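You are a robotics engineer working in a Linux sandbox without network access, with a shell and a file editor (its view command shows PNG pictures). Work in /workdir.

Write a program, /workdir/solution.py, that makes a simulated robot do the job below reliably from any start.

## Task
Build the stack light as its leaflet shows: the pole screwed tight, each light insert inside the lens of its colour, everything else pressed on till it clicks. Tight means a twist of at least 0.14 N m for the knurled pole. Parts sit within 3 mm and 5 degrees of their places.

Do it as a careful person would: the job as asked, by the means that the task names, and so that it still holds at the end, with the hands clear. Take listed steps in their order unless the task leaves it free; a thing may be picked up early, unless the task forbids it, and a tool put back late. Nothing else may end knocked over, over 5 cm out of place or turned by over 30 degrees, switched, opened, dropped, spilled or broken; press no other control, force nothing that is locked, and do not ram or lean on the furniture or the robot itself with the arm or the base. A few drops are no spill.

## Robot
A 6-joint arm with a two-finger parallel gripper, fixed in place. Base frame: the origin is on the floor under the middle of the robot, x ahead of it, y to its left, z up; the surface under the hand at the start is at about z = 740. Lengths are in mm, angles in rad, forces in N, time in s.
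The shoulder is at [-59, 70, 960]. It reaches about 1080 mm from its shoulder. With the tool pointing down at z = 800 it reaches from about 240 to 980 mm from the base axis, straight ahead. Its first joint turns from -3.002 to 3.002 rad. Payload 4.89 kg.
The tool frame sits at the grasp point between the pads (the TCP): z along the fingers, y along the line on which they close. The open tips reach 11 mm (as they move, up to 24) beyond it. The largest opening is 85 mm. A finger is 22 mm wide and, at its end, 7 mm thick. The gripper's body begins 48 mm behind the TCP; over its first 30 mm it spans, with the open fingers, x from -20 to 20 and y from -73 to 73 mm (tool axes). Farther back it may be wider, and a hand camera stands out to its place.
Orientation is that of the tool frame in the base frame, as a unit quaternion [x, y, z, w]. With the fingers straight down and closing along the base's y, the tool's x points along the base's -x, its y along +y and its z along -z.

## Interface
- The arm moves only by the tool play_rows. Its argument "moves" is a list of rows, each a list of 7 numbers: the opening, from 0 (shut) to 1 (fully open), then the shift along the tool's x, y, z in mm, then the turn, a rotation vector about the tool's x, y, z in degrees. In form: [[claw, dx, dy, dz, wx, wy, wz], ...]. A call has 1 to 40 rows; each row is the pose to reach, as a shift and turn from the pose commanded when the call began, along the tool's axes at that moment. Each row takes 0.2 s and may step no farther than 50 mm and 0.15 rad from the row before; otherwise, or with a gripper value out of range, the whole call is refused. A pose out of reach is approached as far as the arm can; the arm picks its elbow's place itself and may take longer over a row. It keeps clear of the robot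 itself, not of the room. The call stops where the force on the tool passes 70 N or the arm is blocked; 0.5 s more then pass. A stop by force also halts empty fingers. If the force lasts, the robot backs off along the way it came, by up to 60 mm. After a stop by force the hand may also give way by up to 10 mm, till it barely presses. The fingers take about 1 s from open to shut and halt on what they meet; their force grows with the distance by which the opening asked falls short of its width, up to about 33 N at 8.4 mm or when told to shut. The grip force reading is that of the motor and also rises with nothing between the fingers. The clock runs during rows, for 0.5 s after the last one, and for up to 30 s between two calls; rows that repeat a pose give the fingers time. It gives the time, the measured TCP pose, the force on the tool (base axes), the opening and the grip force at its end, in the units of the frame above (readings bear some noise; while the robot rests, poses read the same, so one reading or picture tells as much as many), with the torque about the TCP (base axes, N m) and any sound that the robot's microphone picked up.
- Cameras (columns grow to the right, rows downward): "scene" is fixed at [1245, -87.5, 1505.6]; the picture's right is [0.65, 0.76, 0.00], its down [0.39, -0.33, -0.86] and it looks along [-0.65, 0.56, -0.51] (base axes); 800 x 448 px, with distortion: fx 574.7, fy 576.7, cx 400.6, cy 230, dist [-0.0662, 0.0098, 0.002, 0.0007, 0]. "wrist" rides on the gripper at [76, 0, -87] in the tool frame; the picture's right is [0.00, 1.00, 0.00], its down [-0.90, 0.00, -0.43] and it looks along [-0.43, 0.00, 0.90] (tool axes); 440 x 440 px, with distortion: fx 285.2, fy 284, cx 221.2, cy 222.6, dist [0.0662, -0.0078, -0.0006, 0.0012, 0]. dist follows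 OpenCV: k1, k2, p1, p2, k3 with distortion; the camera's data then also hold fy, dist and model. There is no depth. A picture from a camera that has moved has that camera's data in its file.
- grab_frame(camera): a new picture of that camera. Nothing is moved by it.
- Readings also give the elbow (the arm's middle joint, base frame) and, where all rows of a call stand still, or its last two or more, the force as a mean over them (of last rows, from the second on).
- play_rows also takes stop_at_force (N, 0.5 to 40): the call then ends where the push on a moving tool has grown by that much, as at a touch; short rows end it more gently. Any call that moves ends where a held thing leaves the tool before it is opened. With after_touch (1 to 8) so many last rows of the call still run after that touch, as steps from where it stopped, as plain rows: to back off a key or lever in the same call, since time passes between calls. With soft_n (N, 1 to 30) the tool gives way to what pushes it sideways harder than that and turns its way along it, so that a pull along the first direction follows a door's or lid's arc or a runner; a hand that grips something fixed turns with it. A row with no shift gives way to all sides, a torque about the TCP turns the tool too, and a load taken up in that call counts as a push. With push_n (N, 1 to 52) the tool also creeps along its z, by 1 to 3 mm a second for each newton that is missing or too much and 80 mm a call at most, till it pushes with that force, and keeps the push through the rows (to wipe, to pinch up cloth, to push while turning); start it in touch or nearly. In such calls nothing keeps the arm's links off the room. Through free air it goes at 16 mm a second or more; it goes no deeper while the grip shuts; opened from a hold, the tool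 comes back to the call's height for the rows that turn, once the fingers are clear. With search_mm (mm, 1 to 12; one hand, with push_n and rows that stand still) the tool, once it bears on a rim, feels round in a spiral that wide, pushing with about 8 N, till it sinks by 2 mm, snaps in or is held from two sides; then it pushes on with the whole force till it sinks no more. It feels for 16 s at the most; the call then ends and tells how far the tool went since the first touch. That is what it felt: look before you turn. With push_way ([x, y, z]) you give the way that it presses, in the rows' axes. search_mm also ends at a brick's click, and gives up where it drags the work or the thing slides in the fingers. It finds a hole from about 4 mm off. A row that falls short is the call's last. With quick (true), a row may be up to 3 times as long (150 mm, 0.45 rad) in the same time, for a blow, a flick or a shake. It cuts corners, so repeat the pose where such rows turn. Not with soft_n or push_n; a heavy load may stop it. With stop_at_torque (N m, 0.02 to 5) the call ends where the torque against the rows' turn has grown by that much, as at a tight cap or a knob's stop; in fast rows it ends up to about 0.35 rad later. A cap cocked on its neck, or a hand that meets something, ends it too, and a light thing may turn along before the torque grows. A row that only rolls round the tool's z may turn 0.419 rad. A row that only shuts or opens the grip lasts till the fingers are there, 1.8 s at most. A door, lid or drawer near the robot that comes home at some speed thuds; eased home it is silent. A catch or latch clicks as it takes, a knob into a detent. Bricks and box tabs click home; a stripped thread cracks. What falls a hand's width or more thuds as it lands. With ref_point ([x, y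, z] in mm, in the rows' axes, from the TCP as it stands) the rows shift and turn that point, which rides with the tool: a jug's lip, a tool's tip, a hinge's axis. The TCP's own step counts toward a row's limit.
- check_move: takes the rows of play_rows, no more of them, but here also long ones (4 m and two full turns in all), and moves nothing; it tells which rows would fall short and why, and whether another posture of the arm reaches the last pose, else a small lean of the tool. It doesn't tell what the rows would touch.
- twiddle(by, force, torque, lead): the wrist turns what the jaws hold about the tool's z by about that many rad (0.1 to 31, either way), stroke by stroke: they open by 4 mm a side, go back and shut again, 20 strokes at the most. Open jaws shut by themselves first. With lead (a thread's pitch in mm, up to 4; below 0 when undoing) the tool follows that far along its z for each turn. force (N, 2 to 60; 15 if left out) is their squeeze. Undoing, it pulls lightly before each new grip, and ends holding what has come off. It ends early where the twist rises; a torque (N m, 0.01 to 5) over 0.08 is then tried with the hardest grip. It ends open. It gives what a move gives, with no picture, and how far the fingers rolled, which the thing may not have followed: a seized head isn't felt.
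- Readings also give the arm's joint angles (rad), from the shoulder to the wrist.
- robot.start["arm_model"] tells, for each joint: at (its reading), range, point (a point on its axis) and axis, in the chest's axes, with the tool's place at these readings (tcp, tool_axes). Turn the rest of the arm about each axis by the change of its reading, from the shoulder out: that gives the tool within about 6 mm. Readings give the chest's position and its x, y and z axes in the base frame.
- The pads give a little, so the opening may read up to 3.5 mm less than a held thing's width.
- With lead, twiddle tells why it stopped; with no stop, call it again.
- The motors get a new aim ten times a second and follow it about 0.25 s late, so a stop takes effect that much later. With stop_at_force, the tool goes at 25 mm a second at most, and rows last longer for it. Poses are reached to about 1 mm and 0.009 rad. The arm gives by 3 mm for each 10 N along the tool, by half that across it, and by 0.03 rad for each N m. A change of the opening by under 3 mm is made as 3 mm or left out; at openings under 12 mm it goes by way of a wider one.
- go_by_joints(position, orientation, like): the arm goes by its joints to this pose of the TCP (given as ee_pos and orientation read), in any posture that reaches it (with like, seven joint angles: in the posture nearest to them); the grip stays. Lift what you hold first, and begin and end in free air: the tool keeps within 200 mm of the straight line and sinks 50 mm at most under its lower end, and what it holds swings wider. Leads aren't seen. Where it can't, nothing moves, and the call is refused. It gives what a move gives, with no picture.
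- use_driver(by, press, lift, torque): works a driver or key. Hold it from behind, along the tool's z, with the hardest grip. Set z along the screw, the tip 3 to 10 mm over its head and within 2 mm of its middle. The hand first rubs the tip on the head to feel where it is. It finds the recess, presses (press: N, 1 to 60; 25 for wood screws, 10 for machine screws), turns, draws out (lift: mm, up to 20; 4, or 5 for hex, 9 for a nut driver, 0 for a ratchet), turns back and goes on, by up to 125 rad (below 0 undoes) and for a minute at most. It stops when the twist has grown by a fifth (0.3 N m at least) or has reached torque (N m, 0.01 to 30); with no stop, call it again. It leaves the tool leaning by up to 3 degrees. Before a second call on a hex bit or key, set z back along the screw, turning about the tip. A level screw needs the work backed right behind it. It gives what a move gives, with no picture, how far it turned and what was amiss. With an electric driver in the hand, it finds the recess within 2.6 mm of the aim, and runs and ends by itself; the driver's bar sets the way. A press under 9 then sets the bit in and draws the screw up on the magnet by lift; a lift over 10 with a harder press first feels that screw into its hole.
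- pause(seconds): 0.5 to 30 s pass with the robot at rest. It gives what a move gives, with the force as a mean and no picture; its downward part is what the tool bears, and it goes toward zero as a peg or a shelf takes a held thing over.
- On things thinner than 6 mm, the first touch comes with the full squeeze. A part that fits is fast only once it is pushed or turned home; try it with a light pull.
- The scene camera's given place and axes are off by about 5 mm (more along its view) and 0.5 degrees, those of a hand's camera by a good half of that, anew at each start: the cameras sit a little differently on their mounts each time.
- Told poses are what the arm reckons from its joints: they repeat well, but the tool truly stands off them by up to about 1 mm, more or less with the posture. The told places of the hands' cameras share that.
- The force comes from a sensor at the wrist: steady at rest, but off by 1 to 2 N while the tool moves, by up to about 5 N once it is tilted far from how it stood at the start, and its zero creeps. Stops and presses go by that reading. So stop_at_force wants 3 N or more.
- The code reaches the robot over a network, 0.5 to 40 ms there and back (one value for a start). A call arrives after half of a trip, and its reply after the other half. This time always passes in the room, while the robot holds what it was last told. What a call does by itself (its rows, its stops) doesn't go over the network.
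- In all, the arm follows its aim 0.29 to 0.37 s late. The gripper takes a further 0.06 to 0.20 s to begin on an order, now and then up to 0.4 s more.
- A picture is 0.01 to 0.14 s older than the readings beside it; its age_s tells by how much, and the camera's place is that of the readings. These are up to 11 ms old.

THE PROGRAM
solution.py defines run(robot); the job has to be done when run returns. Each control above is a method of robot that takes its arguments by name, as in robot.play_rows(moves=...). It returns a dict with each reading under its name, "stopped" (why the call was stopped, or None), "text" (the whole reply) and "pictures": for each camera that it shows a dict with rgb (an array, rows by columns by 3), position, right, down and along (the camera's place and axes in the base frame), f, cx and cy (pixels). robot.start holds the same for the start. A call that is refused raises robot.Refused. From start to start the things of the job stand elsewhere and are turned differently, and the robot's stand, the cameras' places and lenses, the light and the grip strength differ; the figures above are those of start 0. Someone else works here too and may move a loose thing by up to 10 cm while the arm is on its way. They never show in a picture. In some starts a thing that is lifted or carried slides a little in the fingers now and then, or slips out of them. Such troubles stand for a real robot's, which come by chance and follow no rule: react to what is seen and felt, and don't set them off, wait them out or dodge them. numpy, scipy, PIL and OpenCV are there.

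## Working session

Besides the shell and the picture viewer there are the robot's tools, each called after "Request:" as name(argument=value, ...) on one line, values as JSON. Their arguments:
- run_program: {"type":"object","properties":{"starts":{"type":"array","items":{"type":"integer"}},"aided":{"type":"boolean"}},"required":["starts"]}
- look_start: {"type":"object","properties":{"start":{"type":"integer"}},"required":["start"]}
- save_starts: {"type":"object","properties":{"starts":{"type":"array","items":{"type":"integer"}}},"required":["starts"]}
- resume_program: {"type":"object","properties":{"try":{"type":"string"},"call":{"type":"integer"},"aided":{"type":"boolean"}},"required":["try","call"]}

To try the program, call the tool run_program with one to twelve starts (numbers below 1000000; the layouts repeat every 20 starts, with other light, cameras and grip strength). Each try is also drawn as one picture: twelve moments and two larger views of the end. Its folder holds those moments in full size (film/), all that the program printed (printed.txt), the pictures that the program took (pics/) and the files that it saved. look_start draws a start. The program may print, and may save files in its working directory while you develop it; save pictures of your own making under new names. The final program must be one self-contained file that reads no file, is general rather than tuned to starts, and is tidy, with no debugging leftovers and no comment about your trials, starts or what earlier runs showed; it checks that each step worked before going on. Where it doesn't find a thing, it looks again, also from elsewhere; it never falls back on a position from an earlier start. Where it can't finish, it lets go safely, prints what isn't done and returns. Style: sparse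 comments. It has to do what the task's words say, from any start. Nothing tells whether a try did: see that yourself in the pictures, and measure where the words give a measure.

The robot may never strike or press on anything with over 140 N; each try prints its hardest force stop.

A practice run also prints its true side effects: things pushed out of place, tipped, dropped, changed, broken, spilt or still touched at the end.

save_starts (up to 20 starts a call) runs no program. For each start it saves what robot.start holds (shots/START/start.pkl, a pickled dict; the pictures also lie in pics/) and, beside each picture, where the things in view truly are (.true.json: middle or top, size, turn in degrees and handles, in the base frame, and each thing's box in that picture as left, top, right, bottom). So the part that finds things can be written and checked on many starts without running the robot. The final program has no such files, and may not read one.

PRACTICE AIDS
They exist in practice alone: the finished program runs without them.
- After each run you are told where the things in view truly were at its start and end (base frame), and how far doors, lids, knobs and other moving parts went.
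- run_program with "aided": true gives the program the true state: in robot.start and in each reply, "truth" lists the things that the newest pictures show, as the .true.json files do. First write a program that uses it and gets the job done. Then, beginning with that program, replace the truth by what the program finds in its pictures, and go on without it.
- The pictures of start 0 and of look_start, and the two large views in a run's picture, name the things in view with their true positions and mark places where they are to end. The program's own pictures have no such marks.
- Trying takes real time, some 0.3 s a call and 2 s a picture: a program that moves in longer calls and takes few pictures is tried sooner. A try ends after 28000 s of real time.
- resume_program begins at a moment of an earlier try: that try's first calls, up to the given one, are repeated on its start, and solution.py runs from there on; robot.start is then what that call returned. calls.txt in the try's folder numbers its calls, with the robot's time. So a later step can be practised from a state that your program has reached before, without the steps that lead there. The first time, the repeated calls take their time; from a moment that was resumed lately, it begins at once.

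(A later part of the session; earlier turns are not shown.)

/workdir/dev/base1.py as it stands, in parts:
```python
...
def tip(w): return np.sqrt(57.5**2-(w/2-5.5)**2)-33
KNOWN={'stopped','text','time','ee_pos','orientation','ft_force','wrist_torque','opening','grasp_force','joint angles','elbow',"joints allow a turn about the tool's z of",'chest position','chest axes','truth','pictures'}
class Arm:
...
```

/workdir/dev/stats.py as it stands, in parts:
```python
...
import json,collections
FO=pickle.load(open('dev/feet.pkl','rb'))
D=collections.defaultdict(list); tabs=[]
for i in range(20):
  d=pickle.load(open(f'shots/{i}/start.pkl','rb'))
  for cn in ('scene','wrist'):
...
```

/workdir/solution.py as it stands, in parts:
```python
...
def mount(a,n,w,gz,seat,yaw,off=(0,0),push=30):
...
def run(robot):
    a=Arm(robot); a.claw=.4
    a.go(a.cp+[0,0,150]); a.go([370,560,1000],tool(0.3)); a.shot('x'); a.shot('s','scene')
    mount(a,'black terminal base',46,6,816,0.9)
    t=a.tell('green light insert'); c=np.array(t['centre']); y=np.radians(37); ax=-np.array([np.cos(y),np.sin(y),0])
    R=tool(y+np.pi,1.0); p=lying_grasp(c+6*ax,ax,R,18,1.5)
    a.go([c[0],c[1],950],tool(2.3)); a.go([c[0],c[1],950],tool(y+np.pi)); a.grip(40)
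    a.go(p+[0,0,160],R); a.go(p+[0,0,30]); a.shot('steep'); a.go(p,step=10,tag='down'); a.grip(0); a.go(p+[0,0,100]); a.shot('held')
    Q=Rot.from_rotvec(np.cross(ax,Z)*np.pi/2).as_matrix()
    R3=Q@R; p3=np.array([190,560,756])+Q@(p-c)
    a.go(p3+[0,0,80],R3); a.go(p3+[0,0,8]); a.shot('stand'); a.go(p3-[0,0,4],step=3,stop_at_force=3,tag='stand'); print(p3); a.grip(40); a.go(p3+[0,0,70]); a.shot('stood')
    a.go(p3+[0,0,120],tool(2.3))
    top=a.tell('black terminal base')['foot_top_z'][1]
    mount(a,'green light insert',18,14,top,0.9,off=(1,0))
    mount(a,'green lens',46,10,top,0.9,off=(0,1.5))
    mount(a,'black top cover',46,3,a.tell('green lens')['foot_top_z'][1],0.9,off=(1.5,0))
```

```bash
mkdir -p /workdir/dev/src && cd /workdir && cat > dev/src/01_parts.py <<'EOF'
"""Builds the stack light: pole, terminal base, three inserts with their lenses, top cover.

Lengths are in mm and angles in rad, in the robot's base frame.
"""
import itertools
from dataclasses import dataclass

import cv2
import numpy as np
from scipy import ndimage
from scipy.optimize import least_squares
from scipy.spatial.transform import Rotation

UP = np.array([0.0, 0.0, 1.0])


class GiveUp(Exception):
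    """The job cannot go on."""


def unit(v):
    return v / np.linalg.norm(v, axis=-1, keepdims=True)


def turn(vector):
    return Rotation.from_rotvec(vector).as_matrix()


def level(heading):
    return np.array([np.cos(heading), np.sin(heading), 0.0])


def heading_of(v):
    return np.arctan2(v[1], v[0])


def angle_between(a, b):
    return np.arccos(np.clip(a @ b, -1, 1))


def box(xs, ys, zs):
    return np.array(list(itertools.product(xs, ys, zs)), float)


def ring(height, radius, n=32):
    a = np.arange(n) * 2 * np.pi / n
    return np.c_[radius * np.cos(a), radius * np.sin(a), np.full(n, height)]


# ------------------------------------------------------------------ the parts

class Kind:
    """A turned part, as cones (material, height, radius, height, radius) from its lower end up."""

    def __init__(self, name, cones, band=None, sink=0, push=0, slope=0.0, colour=None):
        self.name, self.cones, self.colour = name, cones, colour
        self.band = band        # the stretch of heights that the pads may grip
        self.sink = sink        # how far it goes down over, or into, what carries it
        self.push = push        # the force that sends it home
        self.slope = slope      # of its axis when it lies on its side
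        self.length = cones[-1][3]
        self.radius = max(max(c[2], c[4]) for c in cones)
        half = self.length / 2
        self.solids = [(m, np.vstack([ring(u0 - half, r0), ring(u1 - half, r1)]))
                       for m, u0, r0, u1, r1 in cones]
        self.hull = np.vstack([points for _, points in self.solids])
        if band:
            middle = np.mean(band)
            self.width = 2 * next(c[2] for c in cones if c[1] <= middle <= c[3])


def lens(colour):
    return Kind(colour + " lens",
                [(colour, 0, 22.7, 37, 22.7), ("black", 37, 23, 42, 23), ("black", 42, 18, 52, 18)],
                band=(3, 42), sink=10, push=32, colour=colour)


def insert(colour):
    return Kind(colour + " light insert",
                [("steel", 0, 6.5, 8, 6.5), ("white", 8, 9, 11, 9), (colour, 11, 9, 28.5, 9),
                 (colour, 28.5, 9, 32, 6.5)],
                band=(11, 30), sink=8, push=20, colour=colour)


POLE = Kind("knurled pole",
            [("knurl", 0, 16, 16, 16), ("steel", 16, 11, 55, 11), ("cap", 55, 11, 56, 10)],
            band=(19, 55), sink=12, slope=-0.124)
BASE = Kind("terminal base",
            [("black", 0, 17, 5, 23), ("black", 5, 23, 23, 23), ("stripe", 23, 23, 26, 23),
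             ("black", 26, 23, 32, 23), ("black", 32, 18, 42, 18)],
            band=(5, 32), sink=12, push=32)
COVER = Kind("top cover", [("black", 0, 23, 14, 23), ("black", 14, 23, 17, 20)],
             band=(0, 14), sink=10, push=32)
COLOURS = ("green", "orange", "red")
STEPS = [POLE, BASE, *(make(c) for c in COLOURS for make in (insert, lens)), COVER]

PLATE = np.array([48.0, 38.0, 5.0])
FOOT = Kind("foot", [("black", 5, 30, 8, 30), ("black", 8, 30, 20, 16), ("steel", 20, 6, 30.5, 6),
                     ("steel", 30.5, 6, 32, 4.5)])
FOOT.solids.insert(0, ("plate", box([-PLATE[0], PLATE[0]], [-PLATE[1], PLATE[1]], [PLATE[2] - 16])))
FOOT.hull = np.vstack([points for _, points in FOOT.solids])


@dataclass
class Part:
    kind: Kind
    centre: np.ndarray
    axes: np.ndarray
    rest: str = "up"            # up, down, side, or held

    @property
    def axis(self):
        return self.axes[:, 2]

    def world(self, points):
        return points @ self.axes.T + self.centre

    def moved(self, shift=(0, 0, 0), spin=(0, 0, 0)):
        return Part(self.kind, self.centre + shift, turn(spin) @ self.axes, self.rest)


def resting(kind, xy, floor, rest="up", heading=0.0):
    """The part as it rests on a level surface; on its side, its top end points along heading."""
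    tip = {"up": 0, "down": np.pi, "side": np.pi / 2 - kind.slope}[rest]
    axes = turn(UP * heading) @ turn([0, tip, 0])
    height = kind.length / 2 if rest != "side" else -(kind.hull @ axes[2]).min()
    return Part(kind, np.array([xy[0], xy[1], floor + height]), axes, rest)


EOF
cat > dev/src/02_view.py <<'EOF'
# ------------------------------------------------------------------ pictures

HUES = {"red": -6, "orange": 55, "green": 156, "yellow": 82}
METALS = ("steel", "knurl", "cap", "plate", "white", "stripe")


def ramp(x, zero, one):
    return np.clip((x - zero) / (one - zero), 0, 1).astype(np.float32)


def fill(image, outline, value):
    cv2.fillConvexPoly(image, np.round(outline * 16).astype(np.int32), value, shift=4)


def sample(image, uv):
    uv = uv.astype(np.float32)
    return cv2.remap(image, uv[..., 0], uv[..., 1], cv2.INTER_LINEAR)


class View:
    """An undistorted picture with its camera and, for each pixel, what it seems to show."""

    def __init__(self, picture, position=None, axes=None):
        self.position = np.array(picture["position"], float) if position is None else position
        self.axes = told_axes(picture) if axes is None else axes
        self.focal = np.array([picture["f"], picture.get("fy", picture["f"])])
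        self.middle = np.array([picture["cx"], picture["cy"]])
        self.size = np.array(picture["rgb"].shape[1::-1])
        k = np.array([[self.focal[0], 0, self.middle[0]], [0, self.focal[1], self.middle[1]], [0, 0, 1]])
        maps = cv2.initUndistortRectifyMap(k, np.array(picture.get("dist", [0] * 5), float), None, k,
                                           tuple(map(int, self.size)), cv2.CV_32FC1)
        rgb = np.asarray(picture["rgb"], np.float32)
        self.rgb = cv2.GaussianBlur(cv2.remap(rgb, *maps, cv2.INTER_CUBIC).clip(0, 255), (0, 0), 0.7)
        inside = cv2.remap(np.ones(rgb.shape[:2], np.float32), *maps, cv2.INTER_LINEAR) > 0.99
        self.open = ndimage.binary_erosion(inside, iterations=3).astype(np.float32)
        self.classify()

    def classify(self):
        log = np.log(self.rgb + 6)
        blue = log[..., 2] - log[..., 0]
        bench = (blue > 0.14) & (blue < 0.7) & (self.rgb.mean(2) > 45)
        log -= np.median(log[bench], 0) if bench.sum() > 500 else np.log([110, 132, 147])
        light = log.mean(2)
        red, blue = log[..., 0] - log[..., 1], log[..., 2] - log[..., 1]
        strength = np.hypot(red - 0.16, blue + 0.1)
        hue = np.degrees(np.arctan2(-blue - 0.13, red - 0.2))
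        grey = ramp(strength, 0.4, 0.25)
        warm = cv2.GaussianBlur(red - blue, (0, 0), 0.8)
        table = ramp(np.abs(warm - 0.01), 0.19, 0.11) * grey * ramp(light, -1.25, -0.9) * ramp(light, 0.5, 0.35)
        self.shows = {name: (1 - grey) * ramp(np.abs(hue - h), 22 if name == "green" else 17, 10)
                      for name, h in HUES.items()}
        self.shows["table"] = table
        self.shows["black"] = grey * (1 - table) * ramp(light, -0.2, -0.5)
        self.shows["paper"] = grey * (1 - table) * ramp(light, -0.45, -0.15)
        rough = np.abs(light - cv2.GaussianBlur(light, (0, 0), 3))
        rough = ramp(cv2.GaussianBlur(rough, (0, 0), 1.5), 0.03, 0.09)
        self.shows["metal"] = grey * np.maximum(1 - table, rough) * ramp(light, -1.6, -0.9)
        self.light = light

    def project(self, points):
        p = (points - self.position) @ self.axes
        return p[..., :2] / np.maximum(p[..., 2:], 5) * self.focal + self.middle

    def on_level(self, uv, z):
        n = (np.asarray(uv, float) - self.middle) / self.focal
        ray = np.concatenate([n, np.ones_like(n[..., :1])], -1) @ self.axes.T
        return self.position + ray * (z - self.position[2]) / np.minimum(ray[..., 2:], -1e-3)

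    def scale(self, point):
        """Pixels for each mm at this point."""
        return self.focal[0] / max((point - self.position) @ self.axes[:, 2], 5)

    def sees(self, points):
        """The share of these points that is in the picture and not hidden by the hand."""
        points = np.atleast_2d(points)
        ahead = (points - self.position) @ self.axes[:, 2] > 30
        return float((sample(self.open, self.project(points)[None])[0] * ahead).mean())

    def cover(self, solids, rim):
        """The pixels that these convex solids hide, with a rim round them."""
        mask = np.zeros(self.open.shape, np.uint8)
        for points in solids:
            if ((points - self.position) @ self.axes[:, 2]).max() > 20:
                fill(mask, cv2.convexHull(self.project(points).clip(-4000, 4000).astype(np.float32))[:, 0], 1)
        return cv2.dilate(mask, cv2.getStructuringElement(cv2.MORPH_ELLIPSE, (2 * rim + 1,) * 2)) > 0

    def outlines(self, part):
        """Material, corners in the part's frame and outline in the picture of each solid, far ones first."""
        height = (self.position - part.centre) @ part.axis
        found = []
        for material, points in sorted(part.kind.solids, key=lambda s: -abs(s[1][:, 2].mean() - height)):
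            uv = self.project(part.world(points)).clip(-4000, 4000)
            corners = cv2.convexHull(uv.astype(np.float32), returnPoints=False)[:, 0]
            found.append((material, points[corners], uv[corners]))
        return found


def told_axes(picture):
    u, _, vt = np.linalg.svd(np.array([picture["right"], picture["down"], picture["along"]], float).T)
    return u @ vt


def paint(outlines, rim, zoom=1):
    """A small picture of the solids' numbers (0 is the background) and its corner in the view."""
    every = np.vstack([uv for _, _, uv in outlines])
    corner = np.floor(every.min(0)).astype(int) - rim
    size = np.minimum(np.ceil(every.max(0)).astype(int) + rim + 1 - corner, 700)
    labels = np.zeros(size[::-1] * zoom, np.uint8)
    for number, (_, _, uv) in enumerate(outlines, 1):
        fill(labels, (uv - corner) * zoom, number)
    return labels, corner


def crop(image, corner, shape):
    """A window of the image, with zeros beyond its border."""
    window = np.zeros(shape, np.float32)
    (x0, y0), (x1, y1) = np.maximum(corner, 0), np.minimum(corner + shape[::-1], image.shape[::-1])
    if x1 > x0 and y1 > y0:
        window[y0 - corner[1]:y1 - corner[1], x0 - corner[0]:x1 - corner[0]] = image[y0:y1, x0:x1]
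    return window


# ------------------------------------------------------------------ fitting shapes to edges

def model_edges(view, part):
    """Points (in the part's frame) on its visible borders, their normals in the picture and materials."""
    outlines = view.outlines(part)
    labels, corner = paint(outlines, 3, zoom=3)
    names = np.array([""] + [material for material, _, _ in outlines])
    points, normals, inner, outer = [], [], [], []
    for number, (material, corners, uv) in enumerate(outlines, 1):
        side = np.roll(uv, -1, 0) - uv
        length = np.linalg.norm(side, axis=1)
        at = np.arange(0.5, length.sum(), max(2.0, length.sum() / 110))
        k = np.searchsorted(np.cumsum(length), at)
        share = 1 - (np.cumsum(length)[k] - at) / length[k]
        p = corners[k] + share[:, None] * (np.roll(corners, -1, 0)[k] - corners[k])
        n = side[k][:, ::-1] * [1, -1] / length[k, None]
        spot = view.project(part.world(p))
        n *= np.sign(((spot - uv.mean(0)) * n).sum(1))[:, None]
        probe = np.round((spot[None] - corner + np.array([-0.6, 0.9])[:, None, None] * n) * 3).astype(int)
        probe = probe.clip(0, np.array(labels.shape[::-1]) - 1)
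        within, beyond = labels[probe[..., 1], probe[..., 0]]
        keep = (within == number) & (beyond < number) & (names[beyond] != material)
        points.append(p[keep])
        normals.append(n[keep])
        inner += [material] * keep.sum()
        outer += list(names[beyond[keep]])
    return np.vstack(points), np.vstack(normals), np.array(inner), np.array(outer)


def match_edges(view, part, reach):
    """Pairs the part's borders with the picture's edges up to reach pixels away."""
    points, normals, inner, outer = model_edges(view, part)
    uv = view.project(part.world(points))
    if len(points):
        keep = sample(view.open, uv[:, None] + normals[:, None] * np.array([-2, 0, 2])[:, None]).min(1) > 0.9
        points, normals, inner, outer, uv = (a[keep] for a in (points, normals, inner, outer, uv))
    if not len(points):
        return points, normals, uv, np.zeros(0)
    steps = np.arange(-reach - 2, reach + 2.1, 0.5)
    line = uv[:, None] + normals[:, None] * steps[:, None]
    along = (normals[:, ::-1] * [1, -1])[:, None]
    rgb = sum(sample(view.rgb, line + k * along) for k in (-1, 0, 1)) / 3
    change = np.zeros(line.shape[:2])
    change[:, 1:-1] = np.linalg.norm(rgb[:, 2:] - rgb[:, :-2], axis=2)
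    fitting = np.ones_like(change)
    for material in ("black", *COLOURS):
        for sides, sign in ((outer, -1), (inner, 1)):
            rows = sides == material
            if rows.any():
                shows = view.shows[material] if material != "black" else ramp(view.light, 0.0, -1.6)
                across = sign * 1.5 * normals[rows, None]
                drop = sample(shows, line[rows] - across) - sample(shows, line[rows] + across)
                fitting[rows] = 0.1 + 0.9 * ramp(drop, 0, 0.5 if material != "black" else 0.1)
    peak = (change >= np.roll(change, 1, 1)) & (change >= np.roll(change, -1, 1)) & (np.abs(steps) <= reach)
    merit = np.sqrt(change) * fitting * peak * np.exp(-0.5 * (steps / (0.8 * reach)) ** 2)
    best = (merit * (sample(view.open, line) > 0.9)).argmax(1).clip(1, len(steps) - 2)
    rows = np.arange(len(best))
    a, b, c = (change[rows, best + k] for k in (-1, 0, 1))
    offset = steps[best] + 0.25 * ((a - c) / np.minimum(a - 2 * b + c, -1e-6)).clip(-2, 2)
    weight = ramp(b, 3, 16) * fitting[rows, best] * (merit[rows, best] > 0)
    return points, normals, uv + normals * offset[:, None], weight


def edge_errors(view, part, match):
    points, normals, uv, weight = match
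    return ((view.project(part.world(points)) - uv) * normals).sum(1) * np.sqrt(weight)


def fit_edges(place, spread, reaches):
    """Finds the values for which place(values), a list of (view, part), agrees best with the edges."""
    spread = np.array(spread, float)
    values = np.zeros(len(spread))
    for reach in reaches:
        matches = [match_edges(view, part, reach) for view, part in place(values)]

        def errors(scaled):
            found = [edge_errors(view, part, match) for (view, part), match in zip(place(scaled * spread), matches)]
            found = np.concatenate(found) / (0.25 * reach)
            return np.r_[np.sign(found) * np.sqrt(np.log1p(found ** 2)), scaled]

        values = least_squares(errors, values / spread, max_nfev=8, x_scale="jac").x * spread
    return values


def edge_support(view, part):
    """How much of the part's visible outline lies on edges, and how many points were tried."""
    points, normals, uv, weight = match_edges(view, part, 2)
    miss = ((view.project(part.world(points)) - uv) * normals).sum(1)
    return float((weight * np.exp(-0.5 * (miss / 0.8) ** 2)).sum() / max(len(points), 1)), len(points)


def settle(part, views, reaches=(5, 3, 2)):
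    """The resting part, shifted and turned on its surface to fit the views."""
    views = [view for view in views if view.sees(part.world(part.kind.hull[::8])) > 0.3]
    if not views:
        return part
    turns = part.rest == "side" or part.kind is FOOT

    def placed(v):
        return part.moved((v[0], v[1], 0), UP * (v[2] if turns else 0))

    return placed(fit_edges(lambda v: [(view, placed(v)) for view in views], [5, 5, 0.3][:2 + turns], reaches))


EOF
cat > dev/src/03_hand.py <<'EOF'
# ------------------------------------------------------------------ the hand

DOWN = np.diag([-1.0, 1.0, -1.0])
FULL_OPENING = 85.0


def tool_axes(heading, tilt=0.0):
    """Fingers down and the camera looking along heading; a positive tilt raises the camera's side."""
    return turn(UP * heading) @ DOWN @ turn([0, tilt, 0])


def tip_reach(opening):
    """How far the fingertips stand beyond the TCP; the fingers swing on 57.5 mm links."""
    return np.sqrt(57.5 ** 2 - (opening / 2 - 5.5) ** 2) - 33


def hand_solids(opening):
    """What the wrist camera sees of the hand, as convex solids in the tool frame."""
    y, z = opening / 2, tip_reach(opening)
    finger = [box([-11, 11], [y, y + 7], [z - 38, z]),
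              np.vstack([box([-11, 11], [y + 7, y + 11], [z - 8]), box([-14, 14], [y + 3, y + 17], [z - 34, z - 46])]),
              np.vstack([box([-20, 20], [y - 1, y + 16], [z - 37, z - 50]), box([-20, 20], [4, 21], [-88, -74])]),
              np.vstack([box([-14, 14], [y + 10, y + 33], [z - 41, z - 60]), box([-14, 14], [45, 72], [-90, -66])])]
    return finger + [points * [1, -1, 1] for points in finger] + [box([-16, 16], [-30, 30], [-90, -68])]


EOF
cat > dev/dv.py <<'EOF'
import glob,pickle,time
for f in sorted(glob.glob('/workdir/dev/src/*.py')): exec(open(f).read())
np.set_printoptions(suppress=True, precision=2, linewidth=200)
MR=None
def shot_view(s,mount=np.zeros(6),rim=3,v=None):
    M=np.array([[0,-.9026,-.4305],[1,0,0],[0,-.4305,.9026]])
    R=told_axes(s['pic'])@M.T
    pos=s['p']+R@(np.array([76.2,0,-86])+mount[:3]); ax=R@M@turn(mount[3:])
    if v is None:
        v=View(s['pic'],pos,ax); v.tool=(s['p'],R)
        v.open[v.cover([q@R.T+s['p'] for q in hand_solids(s['opening'])],rim)]=0
    else: v.position,v.axes=pos,ax
    return v
def overlay(v,parts,zoom=4,pad=12,size=None,gamma=.7):
    uv=np.vstack([v.project(p.world(p.kind.hull)) for p in parts]); c=(uv.min(0)+uv.max(0))/2; h=int(np.ptp(uv,axis=0).max()/2+pad)
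    if size: zoom=size/(2*h)
    M=np.array([[zoom,0,zoom*(h-c[0])],[0,zoom,zoom*(h-c[1])]]); n=size or int(2*h*zoom)
    im=cv2.warpAffine((255*(v.rgb[...,::-1]/255)**gamma*(.6+.4*v.open[...,None])).astype(np.uint8),M,(n,n),flags=cv2.INTER_CUBIC)
    for p in parts:
        P=model_edges(v,p)[0]
        for q in v.project(p.world(P))@M[:,:2].T+M[:,2]: cv2.circle(im,(int(q[0]*8),int(q[1]*8)),8,(255,0,255),-1,cv2.LINE_AA,3)
    return im
def grid(ims,cols,path):
    h=max(i.shape[0] for i in ims); w=max(i.shape[1] for i in ims)
    W=np.zeros(((len(ims)+cols-1)//cols*h,cols*w,3),np.uint8)
    for k,im in enumerate(ims): W[(k//cols)*h:(k//cols)*h+im.shape[0],(k%cols)*w:(k%cols)*w+im.shape[1]]=im
    cv2.imwrite(path,W)
EOF
cat > dev/t_cal.py <<'EOF'
exec(open('dev/dv.py').read())
S=pickle.load(open('runs/004_start1/shots.pkl','rb'))
C=S[:7]; V=[shot_view(s,rim=10) for s in C]
foot=resting(FOOT,(370,625),740)
def place(v):
    f=foot.moved(v[6:9],UP*v[9])
    return [(shot_view(s,v[:6],v=w),f) for s,w in zip(C,V)]
t=time.time(); x=fit_edges(place,[3,3,3,.007,.007,.007,5,5,3,.1],(8,5,3,2)); print(x[:3],np.degrees(x[3:6]),x[6:],time.time()-t)
P=place(x)
for v,f in P: print(edge_support(v,f), settle(f,[v]).centre)
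pickle.dump(x,open('dev/m1.pkl','wb'))
ims=[overlay(v,[f],size=440) for v,f in P[:4]]
for k in (0,8,9,21):
    v=shot_view(S[k],x[:6],rim=0); im=(255*(v.rgb[...,::-1]/255)**.6).astype(np.uint8).copy()
    cs,_=cv2.findContours(v.open.astype(np.uint8),cv2.RETR_LIST,cv2.CHAIN_APPROX_NONE); cv2.drawContours(im,cs,-1,(0,255,255),1); ims.append(im)
grid(ims,4,'view/a.png')
EOF
python3 dev/t_cal.py
```

```text
[1.89 1.31 7.16] [-0.18 -0.19  0.1 ] [ 0.15 -0.07  1.66 -0.  ] 0.5065581798553467
(0.6472264144888591, 265) [370.11 625.04 757.66]
(0.6849813209637104, 267) [370.27 624.88 757.66]
(0.6590828974380857, 264) [369.99 624.86 757.66]
(0.6778980970094575, 238) [370.14 624.64 757.66]
(0.6954729314955681, 265) [370.04 624.91 757.66]
(0.5798280757554166, 264) [370.17 624.8  757.66]
(0.7679165945527584, 251) [370.15 624.96 757.66]
```

View /workdir/view/a.png

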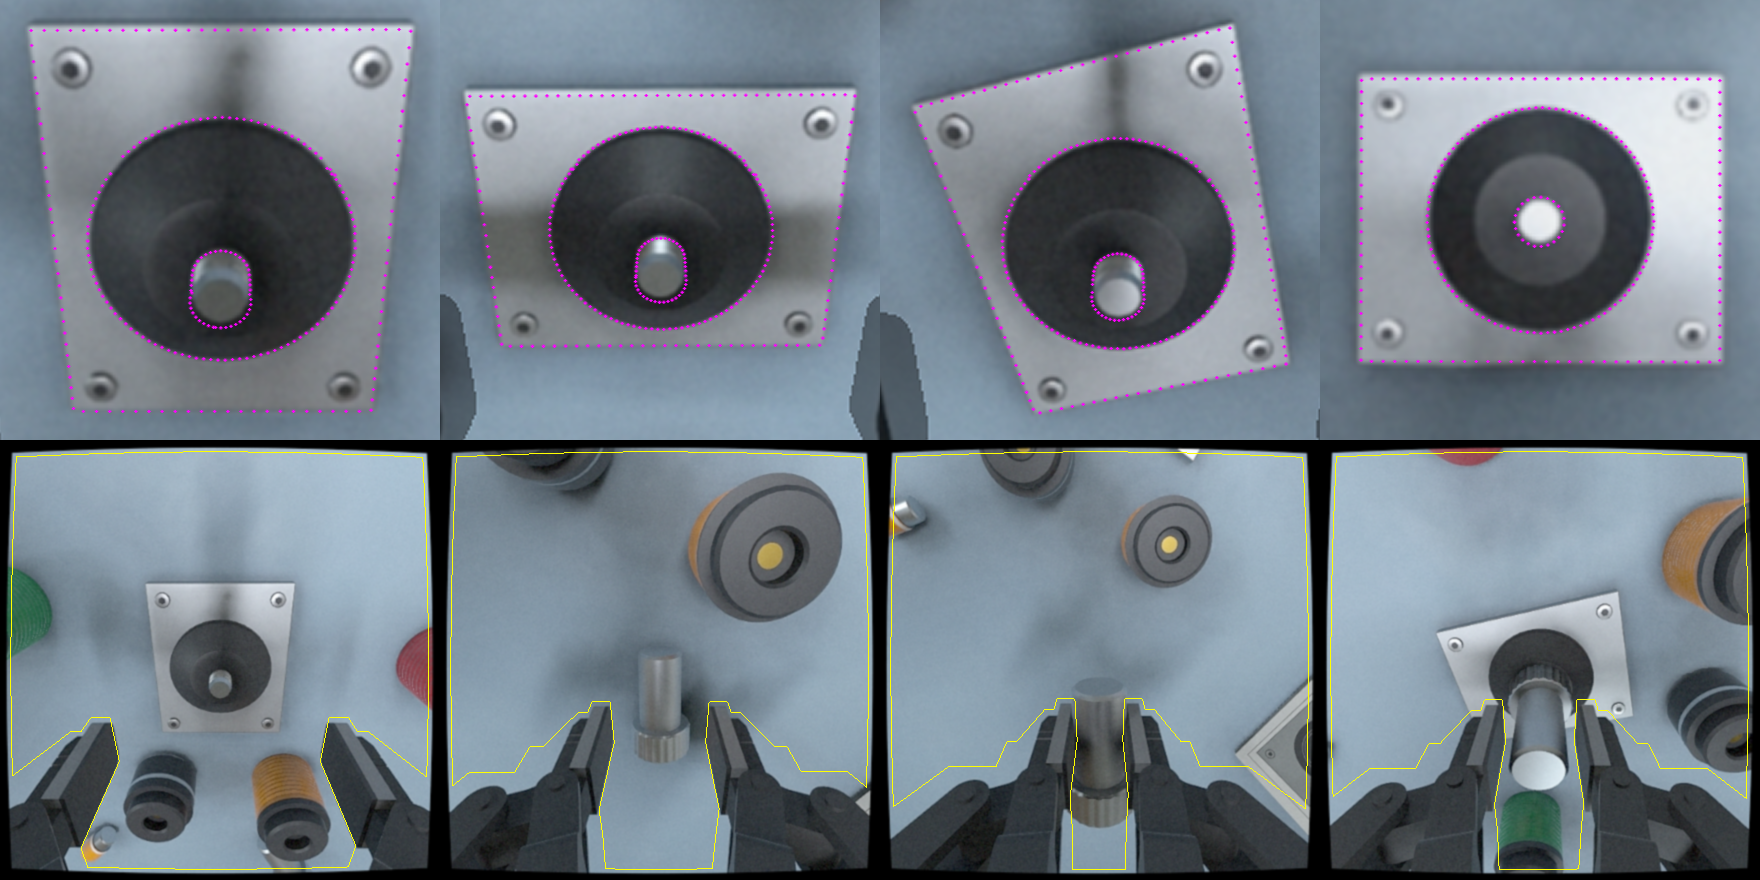

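```bash
cd /workdir; cat > dev/t_dim.py <<'EOF'
exec(open('dev/dv.py').read())
S=pickle.load(open('runs/004_start1/shots.pkl','rb'))
C=S[:7]; V=[shot_view(s,rim=10) for s in C]
def mkfoot(d):
    px,py,pz,r,z1,rs,zt,zb=np.array([48,38,6,30,8,6,32,20])+d
    K=Kind("foot", [("black", pz, r, z1, r), ("black", z1, r, 20, 16), ("steel", zb, rs, zt-1.5, rs),("steel", zt-1.5, rs, zt, rs-1.5)])
    K.solids.insert(0, ("plate", box([-px,px], [-py,py], [pz - zt/2]))); return K
def fit2(place,spread,reaches):
    spread=np.array(spread,float); x=np.zeros(len(spread))
    for reach in reaches:
        P0=place(x); M=[match_edges(v,p,reach) for v,p in P0]
        # express matches as barycentric in the kind's vertices via nearest segment
        def bary(p,pts):
            A=np.vstack([q for _,q in p.kind.solids]); out=[]
            idx=[];o=0
            for _,q in p.kind.solids:
                n=len(q)
                if n==4: idx+=[(o+i,o+j) for i in range(4) for j in range(i)]
                else: h=n//2; idx+=[(o+i,o+(i+1)%h) for i in range(h)]+[(o+h+i,o+h+(i+1)%h) for i in range(h)]+[(o+i,o+h+(i+k)%h) for i in range(h) for k in(-1,0,1)]
                o+=n
            idx=np.array(idx); a=A[idx[:,0]]; b=A[idx[:,1]]-a
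            t=(((pts[:,None]-a)*b).sum(2)/(b*b).sum(1)).clip(0,1); d=np.linalg.norm(pts[:,None]-a-t[...,None]*b,axis=2); k=d.argmin(1)
            return idx[k],t[np.arange(len(k)),k]
        B=[bary(p,m[0]) for (v,p),m in zip(P0,M)]
        def err(s):
            out=[]
            for (v,p),m,(ix,t) in zip(place(s*spread),M,B):
                A=np.vstack([q for _,q in p.kind.solids]); pts=A[ix[:,0]]*(1-t[:,None])+A[ix[:,1]]*t[:,None]
                out.append(edge_errors(v,p,(pts,*m[1:])))
            f=np.concatenate(out)/(.25*reach); return np.r_[np.sign(f)*np.sqrt(np.log1p(f**2)),s]
        x=least_squares(err,x/spread,max_nfev=10).x*spread
    return x
if __name__=='__main__':
    def place(v):
        f=resting(mkfoot(v[9:]),(370,625),740).moved((v[6],v[7],0),UP*v[8])
        return [(shot_view(s,v[:6],v=w),f) for s,w in zip(C,V)]
    x=fit2(place,[3,3,5,.007,.007,.007,5,5,.1]+[1,1,1,1,1,1,1,.1],(8,5,3,2,2)); print(x[:3],np.degrees(x[3:6]),x[6:9],x[9:]+[48,38,6,30,8,6,32,20])
    m=x[:6]; pickle.dump(m,open('dev/m1.pkl','wb'))
    S3=pickle.load(open('runs/003_start1/shots.pkl','rb')); S5=pickle.load(open('runs/005_start1/shots.pkl','rb'))
    K={k.name:k for k in STEPS}; ims=[]
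    for s,k,xy,rest,h in [(S3[8],'green lens',(334,506),'up',0),(S3[9],'top cover',(317,432),'up',0),(S3[10],'terminal base',(463,584),'up',0),(S3[11],'knurled pole',(549,677),'side',-2.6),
        (S5[8],'green light insert',(201,599),'side',3.8),(S5[11],'green light insert',(191,562),'up',0),(S5[12],'green light insert',(191,562),'up',0),(S[16],'knurled pole',(620,400),'up',0),
        (S[17],'knurled pole',(620,400),'up',0),(S[8],'knurled pole',(549,677),'side',-2.6),(S5[2],'terminal base',(463,584),'up',0),(S5[18],'green lens',(334,506),'up',0)]:
        v=shot_view(s,m); p=settle(resting(K[k],xy,740,rest,h),[v]); print(k,p.centre,np.degrees(heading_of(p.axis)).round(),edge_support(v,p)); ims.append(overlay(v,[p],size=420,pad=8,gamma=.6))
    grid(ims,4,'view/a.png')
EOF
python3 dev/t_dim.py
```

```text
[3.32 1.41 4.48] [-0.19 -0.22 -0.15] [ 0.18 -0.19  0.  ] [49.5  39.53  5.28 29.97 10.57  5.36 32.73 19.91]
green lens [334.24 506.64 766.  ] 0.0 (0.5968064413445299, 194)
top cover [316.87 432.17 748.5 ] 0.0 (0.7950276262130251, 116)
terminal base [463.35 581.69 761.  ] 0.0 (0.6299485435686059, 239)
knurled pole [549.35 676.66 754.39] -149.0 (0.7229297507489356, 197)
green light insert [200.87 598.49 749.  ] -141.0 (0.4218971270931054, 126)
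green light insert [189.66 560.43 756.  ] 0.0 (0.5114416036515492, 103)
green light insert [191.76 562.18 756.  ] 0.0 (0.5661693379524875, 84)
knurled pole [618.42 400.04 768.  ] 0.0 (0.6197040684836496, 210)
knurled pole [619.49 400.02 768.  ] 0.0 (0.5268284901999692, 185)
knurled pole [549.57 677.09 754.39] -150.0 (0.49521317149439853, 209)
terminal base [463.42 583.21 761.  ] 0.0 (0.7562660121375699, 204)
green lens [334.22 506.5  766.  ] 0.0 (0.8149028806250597, 171)
```

View /workdir/view/a.png

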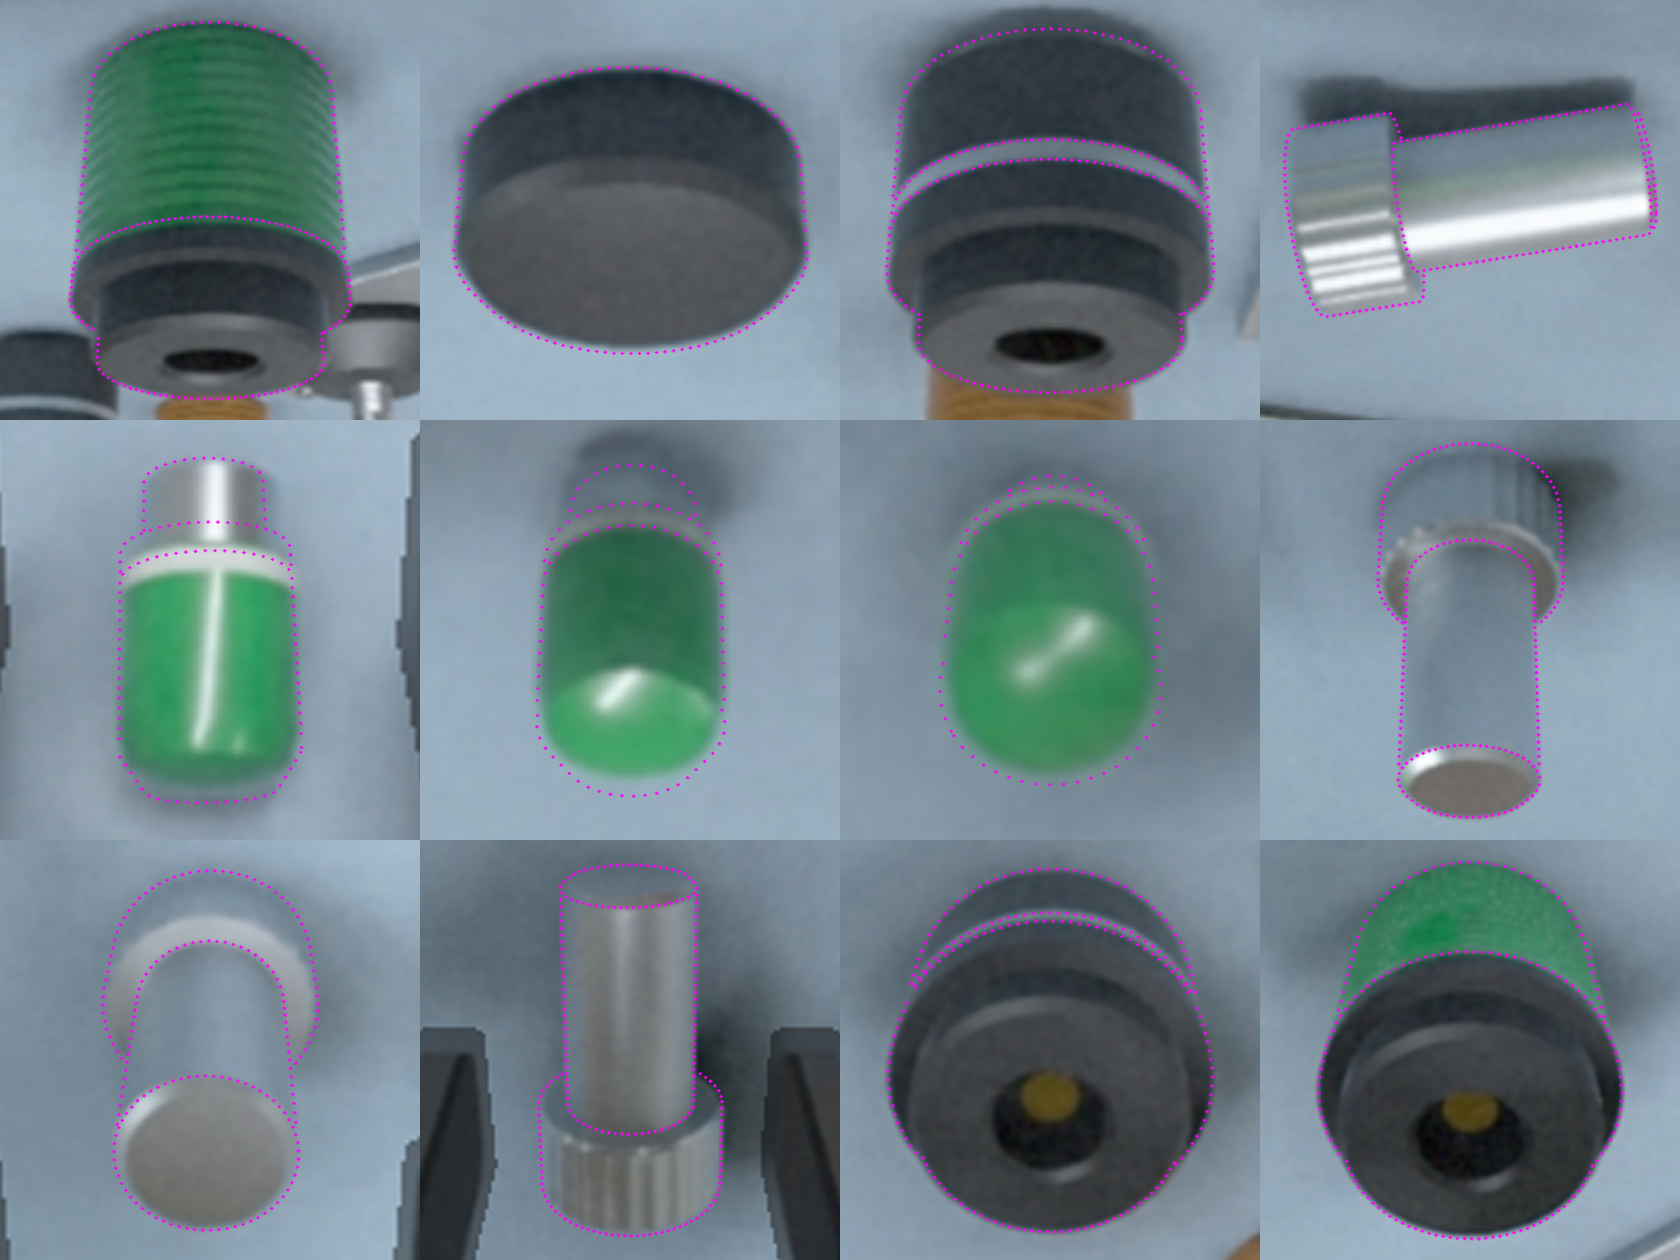

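```bash
cd /workdir && python3 - <<'EOF'
s=open('dev/src/01_parts.py').read()
s=s.replace('''[("steel", 0, 6.5, 8, 6.5), ("white", 8, 9, 11, 9), (colour, 11, 9, 28.5, 9),
                 (colour, 28.5, 9, 32, 6.5)],
                band=(11, 30)''','''[("steel", 0, 6.8, 10, 6.8), ("white", 10, 9, 12.5, 9), (colour, 12.5, 8.7, 28, 8.7),
                 (colour, 28, 8.7, 32, 5)],
                band=(13, 29)''')
s=s.replace('band=(3, 42)','band=(11, 42)').replace('band=(19, 55)','band=(24, 54)').replace('band=(5, 32)','band=(6, 32)').replace('band=(0, 14)','band=(2.5, 14)')
s=s.replace('''("black", 5, 23, 23, 23), ("stripe", 23, 23, 26, 23),
             ("black", 26, 23, 32, 23)''','''("black", 5, 23, 22, 23), ("stripe", 22, 23, 25, 23),
             ("black", 25, 23, 32, 23)''')
s=s.replace('PLATE = np.array([48.0, 38.0, 5.0])','PLATE = np.array([49.6, 39.6, 5.0])')
s=s.replace('''[("black", 5, 30, 8, 30), ("black", 8, 30, 20, 16), ("steel", 20, 6, 30.5, 6),
                     ("steel", 30.5, 6, 32, 4.5)]''','''[("black", 5, 30, 10, 30), ("black", 10, 30, 20, 17), ("steel", 20, 5.5, 30.5, 5.5),
                     ("steel", 30.5, 5.5, 32, 4.5)]''')
open('dev/src/01_parts.py','w').write(s)
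EOF
cat > dev/src/02b_find.py <<'EOF'
# ------------------------------------------------------------------ finding things

LEAFLET = np.array([210.0, 158.0, 262.0])   # half its width, and the run and rise of its face


def evidence(view, kind):
    """For each material of this kind, and for the rim round it, how well each pixel agrees."""
    if kind.colour not in view.evidence:
        shows = view.shows
        tinted = sum(shows[name] for name in HUES)
        maps = {"black": 1.5 * shows["black"] - 0.5 - 0.5 * shows["table"] - 0.5 * shows["paper"],
                "metal": 1.5 * shows["metal"] - 0.5 - 0.5 * tinted,
                "rim": 0.5 * shows["table"] - 0.5 * shows["paper"] - 0.3 * shows["black"]}
        if kind.colour:
            maps[kind.colour] = 2.0 * shows[kind.colour] - 0.5 - 0.5 * shows["table"] - 0.5 * shows["black"]
            maps["rim"] = maps["rim"] - 1.5 * shows[kind.colour]
        view.evidence[kind.colour] = maps
    return view.evidence[kind.colour]


def agreement(view, part, usable, slack=0):
    """Summed agreement for each shift of up to slack pixels, and the visible and whole area, all in mm²."""
    scale = view.scale(part.centre)
    rim = int(np.clip(round(4 * scale), 2, 12))
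    outlines = view.outlines(part)
    labels, corner = paint(outlines, rim + 1)
    channels = np.array([""] + ["metal" if m in METALS else m for m, _, _ in outlines])
    body = (labels > 0).astype(np.uint8)
    masks = {name: (channels == name)[labels] for name in set(channels[1:])}
    masks["rim"] = cv2.dilate(body, np.ones((2 * rim + 1,) * 2, np.uint8)) > cv2.dilate(body, np.ones((3, 3), np.uint8))
    shape = (labels.shape[0] + 2 * slack, labels.shape[1] + 2 * slack)
    seen = crop(usable, corner - slack, shape)
    total = 0
    for name, mask in masks.items():
        window = crop(evidence(view, part.kind)[name], corner - slack, shape) * seen
        total = total + (cv2.matchTemplate(window, mask.astype(np.float32), cv2.TM_CCORR) if slack
                         else (window * mask).sum())
    visible = (crop(usable, corner, labels.shape) * body).sum()
    return total / scale ** 2, visible / scale ** 2, max(body.sum(), 1) / scale ** 2


def judge(part, sights):
    """Agreement for each mm² that is seen, the summed agreement, and how many whole sights that is worth."""
    total = area = count = 0.0
    for view, usable in sights:
        if view.sees(part.world(part.kind.hull[::8])) > 0.3:
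            score, visible, whole = agreement(view, part, usable)
            total, area, count = total + score, area + visible, count + visible / whole
    return total / max(area, 1), total, count


def seeds(view, channel, usable, floor):
    """The middles of the patches that show this material."""
    scale = view.scale(view.on_level(view.middle, floor))
    shows = view.shows[channel] * usable
    if channel == "metal":
        others = sum(view.shows[name] for name in HUES) + ndimage.binary_opening(
            view.shows["black"] > 0.5, iterations=max(2, int(9 * scale)))
        shows = shows * ~ndimage.binary_dilation(others > 0.5, iterations=max(2, int(6 * scale)))
    blurred = cv2.GaussianBlur(shows.astype(np.float32), (0, 0), max(1.5, (4 if channel in HUES else 8) * scale))
    peaks = (blurred == ndimage.maximum_filter(blurred, max(5, int(30 * scale)))) & (blurred > 0.3)
    labels, count = ndimage.label(peaks)
    found = sorted(ndimage.center_of_mass(peaks, labels, range(1, count + 1)),
                   key=lambda at: -blurred[int(at[0]), int(at[1])])
    return np.array(found[:25]).reshape(-1, 2)[:, ::-1]


def guesses(view, usable, kinds, floor, within):
    """Rough poses in which these kinds would explain patches of the picture."""
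    found = []
    for channel in (*COLOURS, "black", "metal"):
        wanted = [k for k in kinds if (k.colour or ("metal" if k is POLE else "black")) == channel]
        for uv in seeds(view, channel, usable, floor) if wanted else ():
            if not within(view.on_level(uv, floor + 15)):
                continue
            for kind in wanted:
                rests = {"up": np.arange(12) * np.pi / 12} if kind is FOOT else {
                    "up": [0], "down": [0], "side": np.arange(16) * np.pi / 8}
                for rest, headings in rests.items():
                    tried = []
                    for heading in headings:
                        part = resting(kind, (0, 0), floor, rest, heading)
                        part.centre = view.on_level(uv, part.centre[2])
                        slack = int(0.55 * max(kind.length, 2 * kind.radius) * view.scale(part.centre)) + 2
                        total, _, whole = agreement(view, part, usable, min(slack, 90))
                        shift = np.array(np.unravel_index(total.argmax(), total.shape)[::-1]) - min(slack, 90)
                        part.centre = view.on_level(uv + shift, part.centre[2])
                        tried.append((total.max() / whole, part))
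                    share, part = max(tried, key=lambda t: t[0])
                    if share > 0.3:
                        found.append(part)
                        if kind is POLE and rest == "side":
                            found.append(max((t for t in tried if t[1].axis @ part.axis < -0.5),
                                             key=lambda t: t[0])[1])
    return found


def overlap(a, b):
    core = [min(p.kind.radius, p.kind.length / 2) for p in (a, b)]
    return np.linalg.norm((a.centre - b.centre)[:2]) < 0.9 * sum(core)


def detect(sights, kinds, floor, within, taken=()):
    """The best pose of each of these kinds in the sights, which are pairs of a view and its usable pixels."""
    rough = [part for view, usable in sights for part in guesses(view, usable, kinds, floor, within)]
    rough = sorted(((judge(part, sights), part) for part in rough), key=lambda r: -r[0][1])
    kept, ranked = [], []
    for (share, _, _), part in rough:
        same = [p for p in kept if p.kind is part.kind and p.rest == part.rest and p.axis @ part.axis > 0.8]
        if share < 0.25 or len(same) > 2 or any(np.linalg.norm(p.centre - part.centre) < 12 for p in same):
            continue
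        kept.append(part)
        views = [view for view, _ in sights if view.sees(part.world(part.kind.hull[::8])) > 0.6]
        part = settle(part, views, (4, 3, 2))
        share, total, count = judge(part, sights)
        edges = np.mean([edge_support(view, part)[0] for view in views]) if views else 0
        if share > 0.5 and count > 0.6 and edges > 0.25 and within(part.centre):
            ranked.append((total * (0.3 + edges), part))
    found = {}
    for _, part in sorted(ranked, key=lambda r: -r[0]):
        if part.kind not in found and not any(overlap(part, other) for other in (*found.values(), *taken)):
            found[part.kind] = part
    return found


def leaflet_points(corner, across, up):
    """Points on the plane of a leaflet given as (x, y, heading, floor); across and up are in mm."""
    slant = np.hypot(LEAFLET[1], LEAFLET[2])
    x, y, heading, floor = (np.asarray(v)[..., None] for v in corner)
    back = np.maximum(up, 0) * LEAFLET[1] / slant + np.minimum(up, 0)
    return np.stack(np.broadcast_arrays(x + across * np.cos(heading) - back * np.sin(heading),
                                        y + across * np.sin(heading) + back * np.cos(heading),
                                        floor + np.maximum(up, 0) * LEAFLET[2] / slant), -1)


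def fit_leaflet(views, guess, spans):
    """Searches round the guess for the leaflet: paper inside its border and none outside."""
    x, up, half, rim = np.linspace(-195, 195, 14), np.linspace(10, 290, 8), LEAFLET[0], 6
    across = np.r_[x, x, x, *(np.full(8, side * (half + out)) for out in (-rim, rim) for side in (-1, 1))]
    ups = np.r_[np.full(14, rim), np.full(14, -rim), np.full(14, 295), np.tile(up, 4)]
    sign = np.r_[np.ones(14), -np.ones(14), np.full(14, 0.5), np.ones(16), -np.ones(16)]
    best, share = np.array(guess, float), 0.0
    for span in spans:
        a, b, c = (g.ravel() for g in np.meshgrid(*(np.linspace(-s, s, n) for s, n in zip(span, (21, 31, 13)))))
        spot = best[:2] + np.outer(a, level(best[2])[:2]) + np.outer(b, level(best[2] + np.pi / 2)[:2])
        points = leaflet_points((spot[:, 0], spot[:, 1], best[2] + c, best[3]), across, ups)
        score, weight = 0, 0
        for view in views:
            uv = view.project(points)
            sheet = (view.shows["paper"] * ramp(view.light, -0.25, 0.1) - 0.5) * view.open
            score = score + (sample(sheet, uv) * sign).sum(1)
            weight = weight + (sample(view.open, uv) * np.abs(sign)).sum(1)
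        k = score.argmax()
        best, share = np.r_[spot[k], best[2] + c[k], best[3]], 2 * score[k] / max(weight[k], 20)
    return best, share


EOF
sed -i 's/^        self.light = light$/        self.light = light\n        self.evidence = {}/' dev/src/02_view.py
cat > dev/t_scene.py <<'EOF'
exec(open('dev/dv.py').read())
import json
FO=pickle.load(open('dev/feet.pkl','rb'))
for i in range(20):
    d=pickle.load(open(f'shots/{i}/start.pkl','rb')); v=View(d['pictures']['scene']); t=time.time()
    f=detect([(v,v.open)],[FOOT],740,lambda p:np.hypot(*p[:2])<1100).get(FOOT)
    if f is None: print(i,'NO FOOT'); continue
    h=heading_of(f.axes[:,0]); 
    if level(h+np.pi/2)@f.centre<0: h+=np.pi
    L,sh=fit_leaflet([v],[*(f.centre+220*level(h+np.pi/2))[:2],h,740],[(200,150,.4),(25,15,.08)])
    rel=(np.r_[L[:2],0]-f.centre)@turn(UP*h)
    print(i,f.centre[:2],round(np.degrees(h)%360),FO.get(i,[''])[0],np.array(judge(f,[(v,v.open)])),round(edge_support(v,f)[0],2),'leaf',rel[:2],round(np.degrees(L[2]-h)),round(sh,2),round(time.time()-t,1))
EOF
python3 dev/t_scene.py
```

```text
0 [431.52 634.74] 360 [420. 625.] [   0.96 4634.95    1.  ] 0.88 leaf [ -5. 217.] 1 0.95 0.8
1 [367.77 632.42] 360 [370. 625.] [   1.01 5133.29    1.  ] 0.78 leaf [-12.5 220. ] 2 0.92 0.9
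2 NO FOOT
3 NO FOOT
4 NO FOOT
5 [365.86 557.29] 0 [370. 575.] [   0.94 5986.69    1.  ] 0.82 leaf [ -5. 213.] 0 1.0 1.1
6 NO FOOT
7 [308.8  717.16] 360  [   0.93 4676.49    1.  ] 0.82 leaf [  7.5 210. ] 0 0.92 1.0
8 NO FOOT
9 [495.32 537.68] 315 [491.36 534.07] [   0.95 6098.52    1.  ] 0.91 leaf [ 94.74 203.66] 2 0.97 1.0
10 [310.97 667.32] 0  [   0.95 6138.6     1.  ] 0.92 leaf [ -4.79 206.67] 1 0.96 1.0
11 [ 150.26 -268.94] 270 [ 548.19 -293.78] [   0.95 6959.19    0.99] 0.27 leaf [ 20. 360.] 23 0.17 0.5
12 NO FOOT
13 [365.14 725.08] 360 [370. 725.] [   0.95 5538.26    1.  ] 0.79 leaf [-12.38 198.5 ] 4 0.97 0.6
14 [317.97 673.62] 0 [320. 675.] [   0.94 6058.05    1.  ] 0.81 leaf [ -5. 215.] 0 1.0 0.6
15 [396.47 858.75] 291 [270. 575.] [   0.78 3807.      1.  ] 0.4 leaf [-178.29   92.71] 21 0.11 0.5
16 NO FOOT
17 [421.09 566.89] 360 [420. 575.] [   0.91 6411.3     1.  ] 0.88 leaf [ 17.44 190.83] 2 1.0 0.6
18 NO FOOT
19 NO FOOT
```

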